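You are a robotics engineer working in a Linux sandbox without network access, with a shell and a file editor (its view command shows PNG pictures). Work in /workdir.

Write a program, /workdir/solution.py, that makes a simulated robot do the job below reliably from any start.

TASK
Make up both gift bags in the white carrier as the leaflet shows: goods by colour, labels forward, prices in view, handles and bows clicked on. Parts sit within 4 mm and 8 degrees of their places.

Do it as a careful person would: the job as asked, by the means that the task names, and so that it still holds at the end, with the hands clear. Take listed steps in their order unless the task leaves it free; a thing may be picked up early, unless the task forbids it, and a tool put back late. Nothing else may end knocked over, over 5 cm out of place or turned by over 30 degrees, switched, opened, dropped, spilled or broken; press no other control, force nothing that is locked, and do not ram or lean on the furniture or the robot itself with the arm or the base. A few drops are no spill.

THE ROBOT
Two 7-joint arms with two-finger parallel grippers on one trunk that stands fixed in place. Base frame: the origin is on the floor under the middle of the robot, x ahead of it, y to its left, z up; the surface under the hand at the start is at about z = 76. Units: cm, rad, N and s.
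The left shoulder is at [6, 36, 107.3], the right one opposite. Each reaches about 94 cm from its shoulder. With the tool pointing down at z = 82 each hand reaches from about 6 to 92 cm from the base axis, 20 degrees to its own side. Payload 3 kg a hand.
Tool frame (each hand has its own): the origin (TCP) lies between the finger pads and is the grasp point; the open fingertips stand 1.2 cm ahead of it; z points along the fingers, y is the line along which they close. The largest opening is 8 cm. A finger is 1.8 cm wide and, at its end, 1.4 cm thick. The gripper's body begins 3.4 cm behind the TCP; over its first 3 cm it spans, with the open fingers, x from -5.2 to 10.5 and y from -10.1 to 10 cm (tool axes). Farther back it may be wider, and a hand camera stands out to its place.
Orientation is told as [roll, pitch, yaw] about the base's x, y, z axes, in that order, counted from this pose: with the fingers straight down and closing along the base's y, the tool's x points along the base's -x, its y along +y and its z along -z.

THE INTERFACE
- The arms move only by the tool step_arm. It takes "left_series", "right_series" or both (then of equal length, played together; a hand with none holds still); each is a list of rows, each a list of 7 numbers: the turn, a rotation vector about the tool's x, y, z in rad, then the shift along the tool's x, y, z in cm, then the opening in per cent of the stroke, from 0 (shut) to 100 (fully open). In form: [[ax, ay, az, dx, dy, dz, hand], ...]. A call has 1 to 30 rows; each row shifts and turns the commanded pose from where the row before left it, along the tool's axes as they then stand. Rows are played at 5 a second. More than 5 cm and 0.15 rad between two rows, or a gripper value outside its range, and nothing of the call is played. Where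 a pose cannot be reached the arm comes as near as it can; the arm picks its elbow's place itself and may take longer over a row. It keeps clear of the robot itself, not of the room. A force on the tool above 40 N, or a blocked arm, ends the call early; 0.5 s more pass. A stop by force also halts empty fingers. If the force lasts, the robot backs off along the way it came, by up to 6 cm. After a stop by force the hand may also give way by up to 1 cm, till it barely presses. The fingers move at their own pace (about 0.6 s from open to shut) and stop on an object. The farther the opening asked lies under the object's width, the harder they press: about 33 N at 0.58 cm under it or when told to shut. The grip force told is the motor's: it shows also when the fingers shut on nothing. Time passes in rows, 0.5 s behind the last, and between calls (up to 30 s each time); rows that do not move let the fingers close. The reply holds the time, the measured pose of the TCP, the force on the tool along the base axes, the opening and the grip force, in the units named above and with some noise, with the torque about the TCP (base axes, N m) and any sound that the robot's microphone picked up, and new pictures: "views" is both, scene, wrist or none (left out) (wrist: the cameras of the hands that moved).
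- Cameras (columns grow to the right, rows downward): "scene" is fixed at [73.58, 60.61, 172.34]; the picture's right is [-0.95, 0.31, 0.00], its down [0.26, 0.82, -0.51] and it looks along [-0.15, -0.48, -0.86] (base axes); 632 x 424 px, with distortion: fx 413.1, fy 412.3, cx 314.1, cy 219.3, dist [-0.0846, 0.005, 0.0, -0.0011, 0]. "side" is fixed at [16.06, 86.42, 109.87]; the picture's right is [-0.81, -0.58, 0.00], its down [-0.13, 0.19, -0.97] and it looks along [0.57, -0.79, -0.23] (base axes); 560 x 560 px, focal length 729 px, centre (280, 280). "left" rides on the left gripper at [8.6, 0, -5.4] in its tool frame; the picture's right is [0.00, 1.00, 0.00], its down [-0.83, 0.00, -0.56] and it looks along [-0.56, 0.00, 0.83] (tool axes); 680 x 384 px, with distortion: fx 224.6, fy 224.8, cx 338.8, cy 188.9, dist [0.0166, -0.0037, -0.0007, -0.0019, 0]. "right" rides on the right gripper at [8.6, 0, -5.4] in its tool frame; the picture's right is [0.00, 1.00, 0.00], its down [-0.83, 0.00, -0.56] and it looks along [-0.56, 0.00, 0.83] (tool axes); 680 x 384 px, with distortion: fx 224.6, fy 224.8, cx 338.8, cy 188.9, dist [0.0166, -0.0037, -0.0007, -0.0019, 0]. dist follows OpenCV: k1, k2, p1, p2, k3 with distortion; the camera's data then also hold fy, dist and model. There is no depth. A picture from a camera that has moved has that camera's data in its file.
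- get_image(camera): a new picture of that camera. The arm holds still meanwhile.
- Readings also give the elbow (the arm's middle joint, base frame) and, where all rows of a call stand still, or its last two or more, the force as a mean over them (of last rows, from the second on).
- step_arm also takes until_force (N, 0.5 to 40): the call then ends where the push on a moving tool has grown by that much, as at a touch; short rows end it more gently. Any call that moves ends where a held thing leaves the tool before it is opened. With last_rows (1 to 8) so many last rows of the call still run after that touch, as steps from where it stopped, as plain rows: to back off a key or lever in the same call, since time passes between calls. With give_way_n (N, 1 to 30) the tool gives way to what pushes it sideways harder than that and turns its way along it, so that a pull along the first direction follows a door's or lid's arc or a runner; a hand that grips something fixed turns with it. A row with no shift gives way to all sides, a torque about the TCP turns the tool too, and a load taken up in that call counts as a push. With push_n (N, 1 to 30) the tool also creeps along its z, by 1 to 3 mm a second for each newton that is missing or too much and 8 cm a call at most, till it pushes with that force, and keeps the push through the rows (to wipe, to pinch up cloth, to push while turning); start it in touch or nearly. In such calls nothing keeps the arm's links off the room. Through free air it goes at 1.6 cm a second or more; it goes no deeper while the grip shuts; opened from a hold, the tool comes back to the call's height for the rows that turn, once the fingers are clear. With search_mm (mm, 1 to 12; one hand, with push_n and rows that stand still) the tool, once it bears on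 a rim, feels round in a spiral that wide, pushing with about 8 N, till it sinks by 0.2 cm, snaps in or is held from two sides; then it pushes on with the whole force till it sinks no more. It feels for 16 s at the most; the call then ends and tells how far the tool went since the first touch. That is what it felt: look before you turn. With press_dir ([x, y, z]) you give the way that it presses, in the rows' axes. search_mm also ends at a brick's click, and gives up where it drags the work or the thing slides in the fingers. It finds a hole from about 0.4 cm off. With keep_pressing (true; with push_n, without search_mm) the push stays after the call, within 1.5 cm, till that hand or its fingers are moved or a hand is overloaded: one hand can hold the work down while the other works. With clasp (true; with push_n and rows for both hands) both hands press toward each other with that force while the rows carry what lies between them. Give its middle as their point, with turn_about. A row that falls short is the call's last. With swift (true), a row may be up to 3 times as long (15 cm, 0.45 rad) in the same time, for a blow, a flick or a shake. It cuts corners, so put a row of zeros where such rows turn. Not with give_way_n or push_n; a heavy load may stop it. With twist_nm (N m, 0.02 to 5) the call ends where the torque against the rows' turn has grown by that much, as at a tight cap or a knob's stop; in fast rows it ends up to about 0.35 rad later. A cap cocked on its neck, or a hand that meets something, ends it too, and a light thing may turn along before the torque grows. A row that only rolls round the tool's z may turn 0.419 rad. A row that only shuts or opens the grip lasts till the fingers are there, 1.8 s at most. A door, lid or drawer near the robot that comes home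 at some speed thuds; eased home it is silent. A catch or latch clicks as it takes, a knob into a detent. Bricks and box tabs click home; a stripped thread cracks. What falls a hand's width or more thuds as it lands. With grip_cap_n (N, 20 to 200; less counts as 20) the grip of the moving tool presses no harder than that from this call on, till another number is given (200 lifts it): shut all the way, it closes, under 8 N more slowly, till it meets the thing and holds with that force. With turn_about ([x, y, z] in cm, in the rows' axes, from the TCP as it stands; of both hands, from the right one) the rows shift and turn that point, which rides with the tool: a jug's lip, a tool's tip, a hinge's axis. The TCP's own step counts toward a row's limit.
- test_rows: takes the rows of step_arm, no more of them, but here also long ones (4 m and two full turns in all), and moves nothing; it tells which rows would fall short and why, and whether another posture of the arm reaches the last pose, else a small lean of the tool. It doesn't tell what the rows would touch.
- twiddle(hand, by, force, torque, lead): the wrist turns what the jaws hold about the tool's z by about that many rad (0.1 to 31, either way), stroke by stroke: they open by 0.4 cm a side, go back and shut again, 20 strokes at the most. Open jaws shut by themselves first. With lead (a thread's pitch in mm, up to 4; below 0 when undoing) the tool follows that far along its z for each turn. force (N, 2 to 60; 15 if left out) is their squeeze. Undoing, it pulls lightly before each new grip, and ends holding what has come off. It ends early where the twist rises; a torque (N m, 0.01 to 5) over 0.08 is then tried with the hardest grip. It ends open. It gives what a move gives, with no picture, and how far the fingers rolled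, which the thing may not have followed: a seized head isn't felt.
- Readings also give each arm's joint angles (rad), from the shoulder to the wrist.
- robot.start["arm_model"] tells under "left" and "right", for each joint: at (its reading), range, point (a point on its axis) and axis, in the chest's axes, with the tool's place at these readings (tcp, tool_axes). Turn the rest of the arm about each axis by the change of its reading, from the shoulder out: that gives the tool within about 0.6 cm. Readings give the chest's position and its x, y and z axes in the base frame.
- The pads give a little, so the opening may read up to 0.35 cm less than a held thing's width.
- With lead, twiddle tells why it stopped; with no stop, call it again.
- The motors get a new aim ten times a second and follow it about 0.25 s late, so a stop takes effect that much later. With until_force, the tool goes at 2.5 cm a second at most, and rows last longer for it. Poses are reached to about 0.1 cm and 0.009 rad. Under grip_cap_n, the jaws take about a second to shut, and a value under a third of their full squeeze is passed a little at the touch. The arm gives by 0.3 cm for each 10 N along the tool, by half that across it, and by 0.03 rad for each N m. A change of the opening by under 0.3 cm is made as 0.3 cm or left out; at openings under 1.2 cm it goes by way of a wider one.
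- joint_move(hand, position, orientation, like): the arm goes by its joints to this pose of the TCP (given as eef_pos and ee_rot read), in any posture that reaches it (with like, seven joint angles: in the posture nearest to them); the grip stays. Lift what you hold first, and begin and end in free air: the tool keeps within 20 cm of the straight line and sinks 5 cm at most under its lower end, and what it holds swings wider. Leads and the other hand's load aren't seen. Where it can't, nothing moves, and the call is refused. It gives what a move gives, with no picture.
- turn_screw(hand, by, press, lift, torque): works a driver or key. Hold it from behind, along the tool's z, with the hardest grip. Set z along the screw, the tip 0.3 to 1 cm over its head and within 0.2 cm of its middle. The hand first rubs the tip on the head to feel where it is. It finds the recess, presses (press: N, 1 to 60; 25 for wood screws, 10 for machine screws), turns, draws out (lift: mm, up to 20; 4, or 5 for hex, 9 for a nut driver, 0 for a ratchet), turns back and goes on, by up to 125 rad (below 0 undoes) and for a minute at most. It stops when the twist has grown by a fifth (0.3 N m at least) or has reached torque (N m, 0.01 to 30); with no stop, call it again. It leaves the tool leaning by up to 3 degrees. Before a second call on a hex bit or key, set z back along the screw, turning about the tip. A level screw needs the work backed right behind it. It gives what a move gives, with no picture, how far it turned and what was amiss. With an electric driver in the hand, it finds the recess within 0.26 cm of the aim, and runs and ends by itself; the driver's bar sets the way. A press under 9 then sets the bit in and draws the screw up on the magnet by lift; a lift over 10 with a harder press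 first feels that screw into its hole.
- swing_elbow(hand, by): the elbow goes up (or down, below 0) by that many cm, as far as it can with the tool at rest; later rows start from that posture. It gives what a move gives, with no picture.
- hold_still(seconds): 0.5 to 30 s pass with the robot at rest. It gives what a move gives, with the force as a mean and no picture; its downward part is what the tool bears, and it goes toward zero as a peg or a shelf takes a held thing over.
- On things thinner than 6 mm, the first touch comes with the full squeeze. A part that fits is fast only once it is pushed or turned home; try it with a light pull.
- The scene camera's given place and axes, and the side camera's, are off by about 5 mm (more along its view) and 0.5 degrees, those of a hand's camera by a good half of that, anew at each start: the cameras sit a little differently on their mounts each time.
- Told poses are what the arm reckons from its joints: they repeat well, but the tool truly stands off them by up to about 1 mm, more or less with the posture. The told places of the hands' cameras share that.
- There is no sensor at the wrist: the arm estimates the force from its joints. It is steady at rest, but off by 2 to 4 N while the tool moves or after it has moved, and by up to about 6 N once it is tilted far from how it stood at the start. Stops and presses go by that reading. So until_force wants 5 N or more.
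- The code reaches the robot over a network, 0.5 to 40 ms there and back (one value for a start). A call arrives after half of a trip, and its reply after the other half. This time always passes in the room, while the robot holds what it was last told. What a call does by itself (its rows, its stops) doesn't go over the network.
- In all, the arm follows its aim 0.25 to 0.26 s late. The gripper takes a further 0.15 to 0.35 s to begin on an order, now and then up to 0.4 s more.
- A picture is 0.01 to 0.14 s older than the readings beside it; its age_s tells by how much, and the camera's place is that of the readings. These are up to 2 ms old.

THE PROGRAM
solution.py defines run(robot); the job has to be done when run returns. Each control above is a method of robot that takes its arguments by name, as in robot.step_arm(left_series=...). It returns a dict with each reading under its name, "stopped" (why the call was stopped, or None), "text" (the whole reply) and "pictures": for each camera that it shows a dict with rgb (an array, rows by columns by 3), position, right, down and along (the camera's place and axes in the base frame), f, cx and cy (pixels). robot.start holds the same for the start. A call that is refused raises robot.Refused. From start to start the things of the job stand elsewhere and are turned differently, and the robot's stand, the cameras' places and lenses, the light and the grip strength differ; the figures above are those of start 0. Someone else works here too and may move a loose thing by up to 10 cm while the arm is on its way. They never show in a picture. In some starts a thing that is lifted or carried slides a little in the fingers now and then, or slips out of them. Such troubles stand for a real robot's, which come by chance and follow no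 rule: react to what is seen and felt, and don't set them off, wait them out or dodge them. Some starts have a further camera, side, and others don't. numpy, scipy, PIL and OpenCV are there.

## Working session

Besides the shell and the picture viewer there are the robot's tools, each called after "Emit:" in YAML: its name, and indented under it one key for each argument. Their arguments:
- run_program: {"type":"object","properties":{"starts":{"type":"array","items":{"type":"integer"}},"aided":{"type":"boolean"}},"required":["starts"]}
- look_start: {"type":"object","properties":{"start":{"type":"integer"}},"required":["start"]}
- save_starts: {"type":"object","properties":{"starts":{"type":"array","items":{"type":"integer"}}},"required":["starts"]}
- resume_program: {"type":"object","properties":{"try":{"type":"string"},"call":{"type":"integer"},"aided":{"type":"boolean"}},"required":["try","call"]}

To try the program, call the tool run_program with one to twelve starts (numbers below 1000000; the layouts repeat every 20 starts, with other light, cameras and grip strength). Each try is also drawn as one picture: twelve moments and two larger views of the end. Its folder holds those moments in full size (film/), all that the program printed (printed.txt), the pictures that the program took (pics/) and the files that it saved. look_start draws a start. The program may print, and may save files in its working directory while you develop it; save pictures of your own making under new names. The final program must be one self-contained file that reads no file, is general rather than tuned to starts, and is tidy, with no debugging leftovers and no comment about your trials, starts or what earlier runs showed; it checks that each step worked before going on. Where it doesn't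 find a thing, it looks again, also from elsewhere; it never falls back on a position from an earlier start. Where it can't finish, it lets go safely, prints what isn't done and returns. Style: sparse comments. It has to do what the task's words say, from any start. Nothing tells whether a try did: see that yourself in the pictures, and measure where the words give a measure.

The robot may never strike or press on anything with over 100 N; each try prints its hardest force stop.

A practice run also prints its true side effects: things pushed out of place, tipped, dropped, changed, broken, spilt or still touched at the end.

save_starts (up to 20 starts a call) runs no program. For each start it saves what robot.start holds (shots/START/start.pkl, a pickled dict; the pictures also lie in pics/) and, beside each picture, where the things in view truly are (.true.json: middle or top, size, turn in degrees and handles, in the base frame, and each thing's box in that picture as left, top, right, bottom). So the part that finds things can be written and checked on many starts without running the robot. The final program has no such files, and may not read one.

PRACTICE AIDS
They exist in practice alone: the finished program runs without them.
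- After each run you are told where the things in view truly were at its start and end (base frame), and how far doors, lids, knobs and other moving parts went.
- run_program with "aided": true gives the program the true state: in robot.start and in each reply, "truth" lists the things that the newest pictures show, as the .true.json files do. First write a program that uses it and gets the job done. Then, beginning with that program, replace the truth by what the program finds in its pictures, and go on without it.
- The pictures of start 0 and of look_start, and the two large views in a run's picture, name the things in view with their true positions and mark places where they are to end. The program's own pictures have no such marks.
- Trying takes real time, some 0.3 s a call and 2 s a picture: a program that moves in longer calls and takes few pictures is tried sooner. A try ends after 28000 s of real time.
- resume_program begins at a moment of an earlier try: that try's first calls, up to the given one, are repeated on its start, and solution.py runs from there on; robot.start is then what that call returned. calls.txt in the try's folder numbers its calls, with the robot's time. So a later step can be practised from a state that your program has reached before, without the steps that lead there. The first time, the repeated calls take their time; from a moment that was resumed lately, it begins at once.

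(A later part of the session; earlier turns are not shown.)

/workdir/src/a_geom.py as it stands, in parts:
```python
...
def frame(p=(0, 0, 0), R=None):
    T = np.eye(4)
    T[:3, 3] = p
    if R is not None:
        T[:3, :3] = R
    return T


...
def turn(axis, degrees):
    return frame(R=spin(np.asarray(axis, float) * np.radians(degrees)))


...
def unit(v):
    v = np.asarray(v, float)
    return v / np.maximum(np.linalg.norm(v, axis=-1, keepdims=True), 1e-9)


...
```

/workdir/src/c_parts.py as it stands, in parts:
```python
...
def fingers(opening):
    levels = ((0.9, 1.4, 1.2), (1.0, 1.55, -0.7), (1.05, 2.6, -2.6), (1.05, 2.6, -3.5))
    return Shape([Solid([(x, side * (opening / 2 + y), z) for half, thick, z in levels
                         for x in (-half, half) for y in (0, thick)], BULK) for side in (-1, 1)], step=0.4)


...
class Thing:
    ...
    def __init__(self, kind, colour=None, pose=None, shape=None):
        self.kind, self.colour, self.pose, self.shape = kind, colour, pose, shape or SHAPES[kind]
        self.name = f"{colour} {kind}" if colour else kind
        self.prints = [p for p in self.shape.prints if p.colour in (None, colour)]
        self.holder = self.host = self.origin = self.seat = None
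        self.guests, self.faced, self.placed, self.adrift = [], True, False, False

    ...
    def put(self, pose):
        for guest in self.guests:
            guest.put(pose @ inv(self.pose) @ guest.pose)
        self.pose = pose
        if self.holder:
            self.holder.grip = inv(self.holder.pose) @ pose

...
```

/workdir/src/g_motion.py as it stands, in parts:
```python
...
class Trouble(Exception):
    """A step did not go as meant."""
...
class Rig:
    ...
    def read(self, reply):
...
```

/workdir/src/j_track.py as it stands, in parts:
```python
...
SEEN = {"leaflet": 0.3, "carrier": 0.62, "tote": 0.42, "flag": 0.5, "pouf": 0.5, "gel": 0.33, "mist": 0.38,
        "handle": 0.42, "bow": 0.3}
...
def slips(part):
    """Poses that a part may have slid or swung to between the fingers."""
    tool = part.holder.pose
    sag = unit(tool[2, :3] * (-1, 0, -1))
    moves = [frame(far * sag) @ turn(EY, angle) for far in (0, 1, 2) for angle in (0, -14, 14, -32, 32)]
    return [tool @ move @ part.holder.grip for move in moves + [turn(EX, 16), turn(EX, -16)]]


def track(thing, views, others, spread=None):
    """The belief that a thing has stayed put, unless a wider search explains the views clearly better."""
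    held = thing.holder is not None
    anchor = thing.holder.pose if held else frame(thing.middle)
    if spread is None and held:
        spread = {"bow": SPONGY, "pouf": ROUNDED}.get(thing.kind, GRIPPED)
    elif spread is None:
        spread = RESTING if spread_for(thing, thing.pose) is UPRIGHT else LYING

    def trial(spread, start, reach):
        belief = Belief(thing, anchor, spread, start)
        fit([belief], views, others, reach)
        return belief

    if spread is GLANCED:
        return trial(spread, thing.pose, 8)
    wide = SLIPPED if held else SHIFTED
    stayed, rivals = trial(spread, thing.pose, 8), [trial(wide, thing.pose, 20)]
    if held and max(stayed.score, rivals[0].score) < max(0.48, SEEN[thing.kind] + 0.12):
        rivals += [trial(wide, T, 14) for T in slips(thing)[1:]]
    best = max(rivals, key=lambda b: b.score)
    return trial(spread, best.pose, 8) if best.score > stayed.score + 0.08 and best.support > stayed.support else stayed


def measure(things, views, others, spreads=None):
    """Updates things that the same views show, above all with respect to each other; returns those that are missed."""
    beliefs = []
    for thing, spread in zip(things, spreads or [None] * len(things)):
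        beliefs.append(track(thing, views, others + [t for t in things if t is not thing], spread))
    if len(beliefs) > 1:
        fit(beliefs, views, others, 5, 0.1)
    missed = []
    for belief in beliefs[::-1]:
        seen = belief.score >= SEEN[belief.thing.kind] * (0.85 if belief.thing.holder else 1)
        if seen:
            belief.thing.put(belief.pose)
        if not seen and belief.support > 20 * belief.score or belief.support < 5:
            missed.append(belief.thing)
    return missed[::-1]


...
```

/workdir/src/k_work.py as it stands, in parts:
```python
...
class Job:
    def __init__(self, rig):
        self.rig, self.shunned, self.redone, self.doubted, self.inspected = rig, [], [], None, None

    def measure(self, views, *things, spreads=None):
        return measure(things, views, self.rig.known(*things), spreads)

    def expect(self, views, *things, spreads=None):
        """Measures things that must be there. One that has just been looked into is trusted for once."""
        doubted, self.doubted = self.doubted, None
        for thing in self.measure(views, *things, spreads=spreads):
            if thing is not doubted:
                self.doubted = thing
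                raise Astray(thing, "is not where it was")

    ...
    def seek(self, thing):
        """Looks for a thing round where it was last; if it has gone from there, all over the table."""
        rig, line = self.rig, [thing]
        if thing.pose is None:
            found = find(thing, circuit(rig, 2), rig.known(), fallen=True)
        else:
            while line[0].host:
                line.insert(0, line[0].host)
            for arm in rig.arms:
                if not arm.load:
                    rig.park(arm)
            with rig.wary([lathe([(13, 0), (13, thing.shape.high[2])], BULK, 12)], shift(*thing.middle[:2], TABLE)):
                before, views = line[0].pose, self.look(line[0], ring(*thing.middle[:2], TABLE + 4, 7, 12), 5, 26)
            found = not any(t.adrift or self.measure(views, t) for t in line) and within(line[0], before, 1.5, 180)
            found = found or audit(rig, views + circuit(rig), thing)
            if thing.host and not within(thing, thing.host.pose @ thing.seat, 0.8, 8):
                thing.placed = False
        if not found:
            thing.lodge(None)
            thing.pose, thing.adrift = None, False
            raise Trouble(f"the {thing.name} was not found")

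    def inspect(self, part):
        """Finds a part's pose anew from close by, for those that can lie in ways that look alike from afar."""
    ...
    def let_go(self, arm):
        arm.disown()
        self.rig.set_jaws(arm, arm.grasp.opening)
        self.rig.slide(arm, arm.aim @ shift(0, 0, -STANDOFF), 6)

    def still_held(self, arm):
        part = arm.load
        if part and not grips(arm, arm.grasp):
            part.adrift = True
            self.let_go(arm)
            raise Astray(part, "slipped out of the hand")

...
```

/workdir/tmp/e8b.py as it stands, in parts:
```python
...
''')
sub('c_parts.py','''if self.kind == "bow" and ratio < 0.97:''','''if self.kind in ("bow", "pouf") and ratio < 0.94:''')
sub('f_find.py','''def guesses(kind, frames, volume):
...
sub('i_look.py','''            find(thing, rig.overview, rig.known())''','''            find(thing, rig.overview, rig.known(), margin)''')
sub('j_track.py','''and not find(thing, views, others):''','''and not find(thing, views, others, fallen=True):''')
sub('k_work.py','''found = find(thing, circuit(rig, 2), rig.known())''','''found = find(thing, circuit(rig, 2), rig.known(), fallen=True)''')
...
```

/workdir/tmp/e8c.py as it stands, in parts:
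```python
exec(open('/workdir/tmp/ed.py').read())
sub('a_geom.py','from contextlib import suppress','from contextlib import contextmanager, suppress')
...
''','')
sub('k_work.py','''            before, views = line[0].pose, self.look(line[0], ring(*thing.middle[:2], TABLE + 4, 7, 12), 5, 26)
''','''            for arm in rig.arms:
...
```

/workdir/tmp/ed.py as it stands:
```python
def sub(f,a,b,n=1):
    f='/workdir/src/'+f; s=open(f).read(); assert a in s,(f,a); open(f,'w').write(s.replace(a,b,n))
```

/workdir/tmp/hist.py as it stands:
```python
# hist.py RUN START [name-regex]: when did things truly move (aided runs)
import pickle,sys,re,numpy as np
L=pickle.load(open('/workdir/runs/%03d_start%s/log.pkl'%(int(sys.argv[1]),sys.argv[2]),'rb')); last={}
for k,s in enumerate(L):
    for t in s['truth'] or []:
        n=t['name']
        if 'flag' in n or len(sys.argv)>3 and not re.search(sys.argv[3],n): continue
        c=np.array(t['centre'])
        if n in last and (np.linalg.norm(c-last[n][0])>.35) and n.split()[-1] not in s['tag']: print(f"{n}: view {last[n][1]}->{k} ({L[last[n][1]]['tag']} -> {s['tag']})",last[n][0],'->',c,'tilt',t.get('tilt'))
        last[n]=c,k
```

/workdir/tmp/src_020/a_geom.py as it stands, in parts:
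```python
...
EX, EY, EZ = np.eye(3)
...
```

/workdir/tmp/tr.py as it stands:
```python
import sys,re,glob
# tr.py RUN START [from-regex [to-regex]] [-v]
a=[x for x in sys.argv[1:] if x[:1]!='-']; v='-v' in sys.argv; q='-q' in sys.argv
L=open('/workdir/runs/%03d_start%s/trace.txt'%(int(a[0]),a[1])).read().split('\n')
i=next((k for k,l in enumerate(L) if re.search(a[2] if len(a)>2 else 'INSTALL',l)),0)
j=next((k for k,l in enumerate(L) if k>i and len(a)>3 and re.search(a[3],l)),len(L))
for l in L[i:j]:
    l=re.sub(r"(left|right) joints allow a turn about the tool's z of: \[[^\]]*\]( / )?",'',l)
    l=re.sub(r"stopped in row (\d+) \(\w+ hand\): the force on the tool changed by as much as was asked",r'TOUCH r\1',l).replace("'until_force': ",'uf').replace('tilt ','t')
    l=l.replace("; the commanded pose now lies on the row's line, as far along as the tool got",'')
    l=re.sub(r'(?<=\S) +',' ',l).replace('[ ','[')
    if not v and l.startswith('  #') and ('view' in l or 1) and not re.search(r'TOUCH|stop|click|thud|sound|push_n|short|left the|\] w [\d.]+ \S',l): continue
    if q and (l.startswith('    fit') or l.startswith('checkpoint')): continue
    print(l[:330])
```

```bash
cd /workdir && python tmp/tr.py 20 106 'ORANGE HANDLE INSTALL' 'BOW INSTALL' | cut -c1-170 | grep "orange handle\|TOUCH\|thud" | head -50;  python tmp/hist.py 20 106 | cut -c1-170
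```

```text
 orange handle fetch right pass c9.6 w0.5 [7.10 0.00 10.00|180.0 -45.0 90.0]
    fit [211] orange handle s0.15 n38 d [-0.00 -0.00 -0.00|0.0 0.0 0.0] err [-0.98 -0.61 -0.05] yaw -1.7 t0.5/2 LOST
   !! fetch Astray the orange handle is not where it was
 orange handle seek
    fit [212, 213, 214, 215, 216] orange handle s0.79/0.79 n1051 d [-0.45 0.93 0.02|-1.0 -0.1 1.2] err [-0.08 -0.11 -0.04] yaw -0.5 t1.5/2 
 orange handle fetch right pass c9.6 w0.5 [7.10 0.00 10.00|180.0 -45.0 90.0]
    fit [217] orange handle s0.78 n203 d [0.07 0.04 -0.01|-0.2 -0.0 0.1] err [-0.04 -0.17 -0.05] yaw -0.4 t1.7/2 
 orange handle hand_over right pass c7.9 w0.5 [7.04 0.08 10.03|-180.0 -44.9 90.2]
   DROP orange handle [86.07 -21.85 82.25|-1.7 0.0 -85.4]
 orange handle hand_over right pass c7.9 w0.5 [7.04 0.08 10.03|-180.0 -44.9 90.2]
    fit [218, 219, 220] orange handle s0.08/0.19/0.20/0.30 n198 d [-0.00 -0.00 -0.00|0.0 0.0 0.0] err [-1.45 0.53 4.11] yaw 34.9 t42.3/36 LOST
   !! hand_over Astray the orange handle is not where it was
 orange handle hand_over right pass c7.9 w0.5 [7.04 0.08 10.03|-180.0 -44.9 90.2]
    fit [221, 222, 223] orange handle s0.09/0.12/0.24/0.31 n191 d [-0.00 -0.00 -0.00|0.0 0.0 0.0] err [-1.45 0.53 4.11] yaw 34.9 t42.3/36 LOST
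    fit [224, 225] orange handle s0.07 n24 d [-0.00 -0.00 0.00|0.0 0.0 0.0] err [-1.45 0.55 4.13] yaw 35.0 t42.3/36 LOST
   !! hand_over Astray the orange handle is not where it was
 orange handle hand_over right pass c7.9 w0.5 [7.04 0.08 10.03|-180.0 -44.9 90.2]
    fit [226, 227, 228] orange handle s0.07/0.12/0.23/0.31 n194 d [-0.00 0.00 -0.00|0.0 0.0 0.0] err [-1.46 0.54 4.11] yaw 34.9 t42.3/37 LOST
    fit [229, 230] orange handle s0.07 n24 d [-0.00 -0.00 0.00|0.0 0.0 0.0] err [-1.45 0.54 4.13] yaw 36.0 t42.3/37 LOST
   !! hand_over Astray the orange handle is not where it was
 orange handle put_down
 orange handle rest
  #742 1688.7 r 10 {uf6} [87.08 -28.88 90.07] F [0.6 0. 1.6] w 0.45 TOUCH r7
 = orange handle [22.35 12.27 -6.95|-2.0 -0.1 4.7] False real 2631s
 orange handle fetch right pass c9.6 w0.5 [7.10 0.00 10.00|180.0 -45.0 90.0]
    fit [231] orange handle s0.01 n2 d [-0.00 -0.00 -0.00|0.0 0.0 0.0] err [0.54 7.58 -1.45] yaw 128.6 t1.7/47 LOST
   !! fetch Astray the orange handle could not be taken
 orange handle seek
    fit [232, 233, 234, 235, 236] orange handle s0.03/0.03 n48 d [-0.00 -0.00 -0.00|0.0 0.0 0.0] err [3.04 21.58 8.65] yaw 45.6 t1.7/90 LOST
    fit [233, 232, 234, 235, 236, 252, 251, 247] orange handle s0.02/0.03 n77 d [-0.00 -0.00 -0.00|0.0 0.0 0.0] err [3.04 21.58 8.65] yaw 45.6 t1.7/90 LOST
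    find orange handle False s0.21 err [3.04 21.58 8.65] yaw 45.6 t1.7/90
   !! seek Trouble the orange handle was not found
 = orange handle None False real 2769s
violet body mist: view 178->179 (purple mist fetch -> purple handle fetch) [ 74.  -12.1  86.5] -> [59.9  2.  85.7] tilt 0
orange clip bow: view 200->201 (purple handle fetch -> purple handle hand_over) [ 69.6 -15.   80.9] -> [ 70.2 -14.9  80.9] tilt 0
bottle board: view 200->201 (purple handle fetch -> purple handle hand_over) [ 72.9 -23.   78.4] -> [ 73.7 -22.8  78.4] tilt 0
purple clip bow: view 230->231 (orange handle hand_over -> orange handle fetch) [61.  -7.9 77.6] -> [61.6 -8.  77.6] tilt 83
orange clip bow: view 230->231 (orange handle hand_over -> orange handle fetch) [ 70.2 -14.8  80.9] -> [ 71.7 -14.7  80.9] tilt 0
bottle board: view 230->231 (orange handle hand_over -> orange handle fetch) [ 73.7 -22.7  78.4] -> [ 75.7 -22.4  78.4] tilt 0
purple clip bow: view 231->232 (orange handle fetch -> orange handle seek) [61.6 -8.  77.6] -> [62.  -8.  77.5] tilt 82
orange clip bow: view 231->232 (orange handle fetch -> orange handle seek) [ 71.7 -14.7  80.9] -> [ 73.5 -14.4  80.9] tilt 0
bottle board: view 231->232 (orange handle fetch -> orange handle seek) [ 75.7 -22.4  78.4] -> [ 78.  -21.8  78.4] tilt 0
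white bag carrier: view 296->297 (purple bow fetch -> purple bow seek) [74.   9.  77.2] -> [74.4  9.1 77.2] tilt 0
orange gift tote: view 296->297 (purple bow fetch -> purple bow seek) [74.   0.3 81.7] -> [74.6  0.4 81.7] tilt 0
citrus shower gel: view 296->297 (purple bow fetch -> purple bow seek) [76.6  2.8 85.9] -> [77.1  3.  85.9] tilt 0
citrus body mist: view 296->297 (purple bow fetch -> purple bow seek) [76.5 -3.3 87.1] -> [77.2 -3.2 87.1] tilt 0
orange rose pouf: view 296->297 (purple bow fetch -> purple bow seek) [71.4  2.2 86.1] -> [71.9  2.3 86.1] tilt 0
white bag carrier: view 307->308 (purple bow fetch -> purple bow seek) [74.4  9.1 77.2] -> [75.   9.1 77.2] tilt 0
orange gift tote: view 307->308 (purple bow fetch -> purple bow seek) [74.6  0.4 81.7] -> [75.4  0.4 81.7] tilt 0
citrus shower gel: view 307->308 (purple bow fetch -> purple bow seek) [77.1  3.  85.9] -> [77.7  3.  85.9] tilt 0
citrus body mist: view 307->308 (purple bow fetch -> purple bow seek) [77.2 -3.2 87.1] -> [78.2 -3.2 87.1] tilt 0
orange rose pouf: view 307->308 (purple bow fetch -> purple bow seek) [71.9  2.3 86.1] -> [72.5  2.2 86.1] tilt 0
orange gift tote: view 328->329 (purple bow fetch -> purple bow inspect) [75.4  0.4 81.7] -> [75.8  0.4 81.7] tilt 0
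citrus shower gel: view 328->329 (purple bow fetch -> purple bow inspect) [77.7  3.  85.9] -> [78.1  3.1 85.9] tilt 0
citrus body mist: view 328->329 (purple bow fetch -> purple bow inspect) [78.2 -3.2 87.1] -> [78.6 -3.1 87.1] tilt 0
```

```bash
cd /workdir && export OMP_NUM_THREADS=1 OPENBLAS_NUM_THREADS=1 && python - <<'E'
exec(open('tmp/ed.py').read())
sub('j_track.py','''    """Poses that a part may have slid or swung to between the fingers."""
    tool = part.holder.pose
    sag = unit(tool[2, :3] * (-1, 0, -1))
    moves = [frame(far * sag) @ turn(EY, angle) for far in (0, 1, 2) for angle in (0, -14, 14, -32, 32)]
    return [tool @ move @ part.holder.grip for move in moves + [turn(EX, 16), turn(EX, -16)]]
''','''    """Poses that a part may have slid or swung to between the fingers: the likely ones, and the others."""
    tool = part.holder.pose
    sag = unit(tool[2, :3] * (-1, 0, -1))
    likely, others = ([frame(far * sag) @ turn(EY, side * angle) for far in (0, 1, 2) for angle in angles for side in (1, -1)]
                      for angles in ((14, 32), (48, 64, 80)))
    likely += [frame(sag), frame(2 * sag), turn(EX, 16), turn(EX, -16)]
    others += [turn(EX, a) @ turn(EY, b) for a in (-32, -16, 16, 32) for b in (-32, -14, 14, 32)]
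    return [[tool @ move @ part.holder.grip for move in moves] for moves in (likely, others)]
''')
sub('j_track.py','''    if held and max(stayed.score, rivals[0].score) < max(0.48, SEEN[thing.kind] + 0.12):
        rivals += [trial(wide, T, 14) for T in slips(thing)[1:]]
''','''    for poses, enough in zip(slips(thing), (max(0.48, SEEN[thing.kind] + 0.12), SEEN[thing.kind])) if held else ():
        if max(b.score for b in (stayed, *rivals)) < enough:
            rivals += [trial(wide, T, 14) for T in poses]
''')
sub('j_track.py','''        seen = belief.score >= SEEN[belief.thing.kind] * (0.85 if belief.thing.holder else 1)
        if seen:
            belief.thing.put(belief.pose)
        if not seen and belief.support > 20 * belief.score or belief.support < 5:
            missed.append(belief.thing)
''','''        thing = belief.thing
        thing.clarity = belief.score / SEEN[thing.kind] / (0.85 if thing.holder else 1)
        if thing.clarity >= 1:
            thing.put(belief.pose)
        if thing.clarity < 1 and belief.support > 20 * belief.score or belief.support < 5:
            missed.append(thing)
''')
sub('c_parts.py','self.guests, self.faced, self.placed, self.adrift = [], True, False, False','self.guests, self.faced, self.placed, self.adrift, self.clarity = [], True, False, False, 1.0')
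sub('k_work.py','''        """Measures things that must be there. One that has just been looked into is trusted for once."""
        doubted, self.doubted = self.doubted, None
        for thing in self.measure(views, *things, spreads=spreads):
            if thing is not doubted:
                self.doubted = thing
''','''        """Measures things that must be there. One that was just found anew, or shows dimly in a hand, is trusted once."""
        trusted, self.trusted = self.trusted, None
        for thing in self.measure(views, *things, spreads=spreads):
            if thing is not trusted:
                self.trusted = thing if thing.holder and thing.clarity > 0.75 else None
''')
sub('k_work.py','self.redone, self.doubted,','self.redone, self.trusted,')
sub('k_work.py','''            raise Trouble(f"the {thing.name} was not found")
''','''            raise Trouble(f"the {thing.name} was not found")
        self.trusted = thing
''')
sub('k_work.py','''            self.let_go(arm)
''','''            self.let_go(arm)
''')
s=open('src/k_work.py').read()
s=s.rstrip('\n')+'\n        part.adrift = True\n'
open('src/k_work.py','w').write(s)
E
tail -12 src/k_work.py; cat tmp/fake.py | head -30
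```

```text
        if part.holder:
            self.put_down(part)

    def put_down(self, part):
        """Frees the hand: at a bare place, or where the part came from, or else on whatever lies below."""
        rig, arm, step = self.rig, part.holder, plan(self.rig, part, None)
        with suppress(Trouble):
            self.rest(part, step.pose if step else part.origin, careful=False)
        if arm.load:
            rig.slide(arm, moved(arm.aim, (0, 0, TABLE - dots(part)[:, 2].min() - 1)), 2.5, until_force=6)
            self.let_go(arm)
        part.adrift = True
# kinematic stand-in for the robot, to shake out errors offline
import pickle,sys,numpy as np
sys.path.insert(0,'/workdir/tmp')
class Fake:
    class Refused(Exception): pass
    def __init__(s,G,start):
        s.G=G; s.start=pickle.load(open(f'/workdir/shots/{start}/start.pkl','rb')); s.r=dict(s.start); s.r['stopped']=None; s.n=0; s.rows=0
        from truth import things; s.truth=things(start)
        s.T={h:G['frame'](s.r[h+'_eef_pos'],G['Rotation'].from_euler('xyz',s.r[h+'_ee_rot']).as_matrix()@G['DOWN'][:3,:3]) for h in G['HANDS']}
    def put(s,h):
        G=s.G; q,ok=G['solve_arm'](h,s.T[h][None],np.array([s.r[h+'_joint angles']]),8,0.0)
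        if not ok[0]: print('  (fake: row short)',h)
        s.r[h+'_joint angles']=q[0]; s.r[h+'_eef_pos']=s.T[h][:3,3]; s.r[h+'_ee_rot']=G['Rotation'].from_matrix(s.T[h][:3,:3]@G['DOWN'][:3,:3].T).as_euler('xyz')
    def step_arm(s,**kw):
        s.n+=1
        for h in s.G['HANDS']:
            for r in kw.get(h+'_series',[]):
                assert np.linalg.norm(r[:3])<=.15 and np.linalg.norm(r[3:6])<=5 and 0<=r[6]<=100,r
                s.T[h]=s.T[h]@s.G['twist'](np.r_[r[3:6],r[:3]]); s.put(h); s.r[h+'_grip_width']=r[6]*.08; s.r['time']+=.2
        s.r['time']+=.5
        return dict(s.r)
    def joint_move(s,hand,position,orientation,like):
        print('  (fake: joint_move)'); s.T[hand]=s.G['frame'](position,s.G['DOWN'][:3,:3]); s.r[hand+'_joint angles']=like; s.put(hand); return dict(s.r)
    def get_image(s,camera):
        p=dict(s.start['pictures'][camera]); C=s.T[camera]@s.G['CAMERA']; p.update(position=C[:3,3],right=C[:3,0],down=C[:3,1],along=C[:3,2])
        return dict(pictures={camera:p},truth=s.truth)
if __name__=='__main__':
    import os,time,cv2; G={}; exec(compile(open('/workdir/solution.py').read(),'/workdir/solution.py','exec'),G); n=int(sys.argv[1])
    exec(open('/workdir/tmp/plan.py').read().replace("__name__=='__main__'","0"),W:={})
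    def stock(rig):
```

```bash
cd /workdir && ls && wc -l src/*.py && cat build.sh
```

```text
build.sh
pics
runs
shots
solution.py
src
start0
tmp
   144 src/a_geom.py
   200 src/b_shapes.py
    67 src/b_templates.py
   157 src/c_parts.py
   172 src/d_sight.py
    12 src/e1.py
    24 src/e2.py
    39 src/e3.py
    41 src/e4.py
    71 src/e5.py
     7 src/e6.py
    52 src/e_calib.py
   259 src/f_find.py
   281 src/g_motion.py
   307 src/h_plan.py
   128 src/i_look.py
   115 src/j_track.py
   333 src/k_work.py
    67 src/m_main.py
   111 src/x_dev.py
    17 src/x_drop.py
    92 src/x_explore.py
    42 src/xlib.py
  2738 total
#!/bin/bash
# build.sh -> final solution.py ; build.sh dev [FILE...] -> with dev helpers ; build.sh resume RUNDIR CALL [FILE...]
cd /workdir
if [ "$1" = dev ]; then shift; cat src/[a-m]_*.py src/x_dev.py "$@" > solution.py
elif [ "$1" = resume ]; then (cat src/[a-m]_*.py src/x_dev.py; echo "RESUME=('/workdir/runs/$2',$3)"; shift 3; cat /dev/null "$@") > solution.py
else cat src/[a-m]_*.py > solution.py; fi
python -c "import ast;ast.parse(open('/workdir/solution.py').read())" && wc -l solution.py
```

```bash
cd /workdir && cat src/j_track.py src/m_main.py
```

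```text
# ---------------------------------------------------------------- keeping track of things

# How far (cm, degrees) a thing may be off, along and about the table's axes, or the tool's if it is held.
RESTING, LYING, SHIFTED = (0.25, 0.25, 0.1, 0.3, 0.3, 1.5), (0.25, 0.25, 0.2, 2, 2, 2), (1, 1, 0.05, 0.3, 0.3, 6)
GRIPPED, SLIPPED, RELEASED = (0.2, 0.1, 0.2, 1.2, 2, 2), (1, 0.2, 1, 3, 15, 6), (0.2, 0.2, 0.15, 2, 2, 2.5)
GLANCED, SPONGY, ROUNDED = (0.12, 0.12, 0.05, 0.2, 0.2, 0.4), (0.3, 0.3, 0.3, 3, 3, 3), (0.2, 0.1, 0.2, 0.8, 0.8, 1.2)
# The least share of its edges that pictures bear out for a thing that is where it is thought to be.
SEEN = {"leaflet": 0.3, "carrier": 0.62, "tote": 0.42, "flag": 0.5, "pouf": 0.5, "gel": 0.33, "mist": 0.38,
        "handle": 0.42, "bow": 0.3}


def levelled(pose):
    return upright(*pose[:3, 3], heading(pose[:3, 0]))


def slips(part):
    """Poses that a part may have slid or swung to between the fingers: the likely ones, and the others."""
    tool = part.holder.pose
    sag = unit(tool[2, :3] * (-1, 0, -1))
    likely, others = ([frame(far * sag) @ turn(EY, side * angle) for far in (0, 1, 2) for angle in angles for side in (1, -1)]
                      for angles in ((14, 32), (48, 64, 80)))
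    likely += [frame(sag), frame(2 * sag), turn(EX, 16), turn(EX, -16)]
    others += [turn(EX, a) @ turn(EY, b) for a in (-32, -16, 16, 32) for b in (-32, -14, 14, 32)]
    return [[tool @ move @ part.holder.grip for move in moves] for moves in (likely, others)]


def track(thing, views, others, spread=None):
    """The belief that a thing has stayed put, unless a wider search explains the views clearly better."""
    held = thing.holder is not None
    anchor = thing.holder.pose if held else frame(thing.middle)
    if spread is None and held:
        spread = {"bow": SPONGY, "pouf": ROUNDED}.get(thing.kind, GRIPPED)
    elif spread is None:
        spread = RESTING if spread_for(thing, thing.pose) is UPRIGHT else LYING

    def trial(spread, start, reach):
        belief = Belief(thing, anchor, spread, start)
        fit([belief], views, others, reach)
        return belief

    if spread is GLANCED:
        return trial(spread, thing.pose, 8)
    wide = SLIPPED if held else SHIFTED
    stayed, rivals = trial(spread, thing.pose, 8), [trial(wide, thing.pose, 20)]
    for poses, enough in zip(slips(thing), (max(0.48, SEEN[thing.kind] + 0.12), SEEN[thing.kind])) if held else ():
        if max(b.score for b in (stayed, *rivals)) < enough:
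            rivals += [trial(wide, T, 14) for T in poses]
    best = max(rivals, key=lambda b: b.score)
    return trial(spread, best.pose, 8) if best.score > stayed.score + 0.08 and best.support > stayed.support else stayed


def measure(things, views, others, spreads=None):
    """Updates things that the same views show, above all with respect to each other; returns those that are missed."""
    beliefs = []
    for thing, spread in zip(things, spreads or [None] * len(things)):
        beliefs.append(track(thing, views, others + [t for t in things if t is not thing], spread))
    if len(beliefs) > 1:
        fit(beliefs, views, others, 5, 0.1)
    missed = []
    for belief in beliefs[::-1]:
        thing = belief.thing
        thing.clarity = belief.score / SEEN[thing.kind] / (0.85 if thing.holder else 1)
        if thing.clarity >= 1:
            thing.put(belief.pose)
        if thing.clarity < 1 and belief.support > 20 * belief.score or belief.support < 5:
            missed.append(thing)
    return missed[::-1]


def sharpen(bow, handle, views, others):
    """Sets a held bow by its clip alone, since the ribbon is too vague to aim by."""
    solids = bow.shape.solids
    clip = Thing("bow", bow.colour, bow.pose, Shape(solids[:3] + [Solid(s.corners, BULK) for s in solids[3:]]))
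    beliefs = [Belief(clip, bow.pose @ shift(0, 0, 1), (0.25, 0.25, 0.25, 0.7, 0.7, 0.7), bow.pose @ shift(0, y, 0))
               for y in (0, -0.3, 0.3)]
    for belief in beliefs:
        fit([belief], views, others + [handle], 8)
    best = max(beliefs, key=lambda b: b.score)
    if best.score > 0.45:
        bow.put(best.pose)


def offset(part, goal):
    """How far (cm, degrees) a part's middle is from where it would be at the goal."""
    middle = frame(SHAPES[part.kind].middle)
    return apart(part.pose @ middle, goal @ middle)


def within(part, goal, far, wide):
    return np.less(offset(part, goal), (far, wide)).all()


def family(thing):
    return [thing] + [member for guest in thing.guests for member in family(guest)]


def audit(rig, views, wanted):
    """Checks on all that lies about, and searches for what has gone; tells whether the wanted thing is accounted for."""
    stands, moves, found = [t for t in rig.known() if t.kind in ("tray", "board")], [np.eye(4)], True
    for thing in rig.known(*stands):
        if thing is wanted or not (thing.holder or thing.host):
            before, others = thing.pose, rig.known(*family(thing))
            shown = best_views(thing, before, views)
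            missed = thing.adrift or (measure([thing], shown, others) if shown else thing is wanted)
            if missed and not find(thing, views, others, fallen=True):
                found &= thing is not wanted
            if not within(thing, before, 2, 180):
                thing.lodge(None)
                moves.append(levelled(thing.pose) @ inv(levelled(before)))
    for stand in stands:
        poses = [upright(*T[:2, 3], TABLE, heading(T[:3, 0])) for T in np.array(moves) @ stand.pose]
        stand.pose = max((refined(stand, T, views, rig.known(stand), SHIFTED) for T in poses), key=lambda b: b.score).pose
    return found


# ---------------------------------------------------------------- the job

Task = namedtuple("Task", "stage parts host seat")


def tasks(rig, named):
    """What the leaflet shows, in its order: for each seat the parts that will do, and the thing that it is in."""
    left, right = colours_shown(named["leaflet"], rig.overview)
    found = [Task(1, [named[f"{colour} tote"]], named["carrier"], pocket)
             for colour, pocket in ((right, POCKETS[1]), (left, POCKETS[0]))]
    order = [(2, kind, colour) for colour in (right, left) for kind in ("flag", "pouf")]
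    order += [(stage, kind, colour) for stage, kind in ((3, "gel"), (3, "mist"), (4, "handle"), (5, "bow"))
              for colour in (left, right)]
    for stage, kind, colour in order:
        parts = [t for t in rig.things if t.kind == kind and t.colour in (None, colour)]
        found.append(Task(stage, parts, named[f"{colour} {'handle' if kind == 'bow' else 'tote'}"], SEAT[kind]))
    return found


def is_done(task):
    return any(part.host is task.host and part.placed for part in task.parts)


def is_ready(task):
    return task.host.pose is not None and (task.host.placed or task.stage == 1)


def handiest(rig, task):
    def cost(part):
        step = part.pose is not None and plan(rig, part, task.host.pose @ task.seat)
        return step.cost if step else np.inf
    free = [part for part in task.parts if part.host is task.host] or [part for part in task.parts if not part.placed]
    return min(free, key=cost) if len(free) > 1 else free[0]


def work(rig, todo):
    job, tries = Job(rig), np.zeros(len(todo))
    # A lying bottle is stood up first, while the bags are not yet in the way.
    for bottle in rig.known():
        if bottle.kind in BOTTLES and not standing(bottle.pose):
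            job.install(bottle)
    while True:
        due = [i for i, task in enumerate(todo) if tries[i] < 2 and is_ready(task) and not is_done(task)]
        if not due:
            return
        i = min(due, key=lambda i: (todo[i].stage, tries[i]))
        tries[i] += 1
        job.install(handiest(rig, todo[i]), todo[i].host, todo[i].seat)


def run(robot):
    rig, todo = Rig(robot), []
    try:
        take_stock(rig)
        named = {t.name: t for t in rig.things}
        rig.must(named["leaflet"].pose is None and "the leaflet was not found")
        todo = tasks(rig, named)
        work(rig, todo)
    except Trouble as trouble:
        print(trouble)
    for arm in rig.arms:
        with suppress(Trouble):
            rig.clear(arm)
    undone = [f"{task.parts[0].name} onto {task.host.name}" for task in todo if not is_done(task)]
    print("Both bags are made up." if todo and not undone else "Not done: " + (", ".join(undone) or "both bags"))
```

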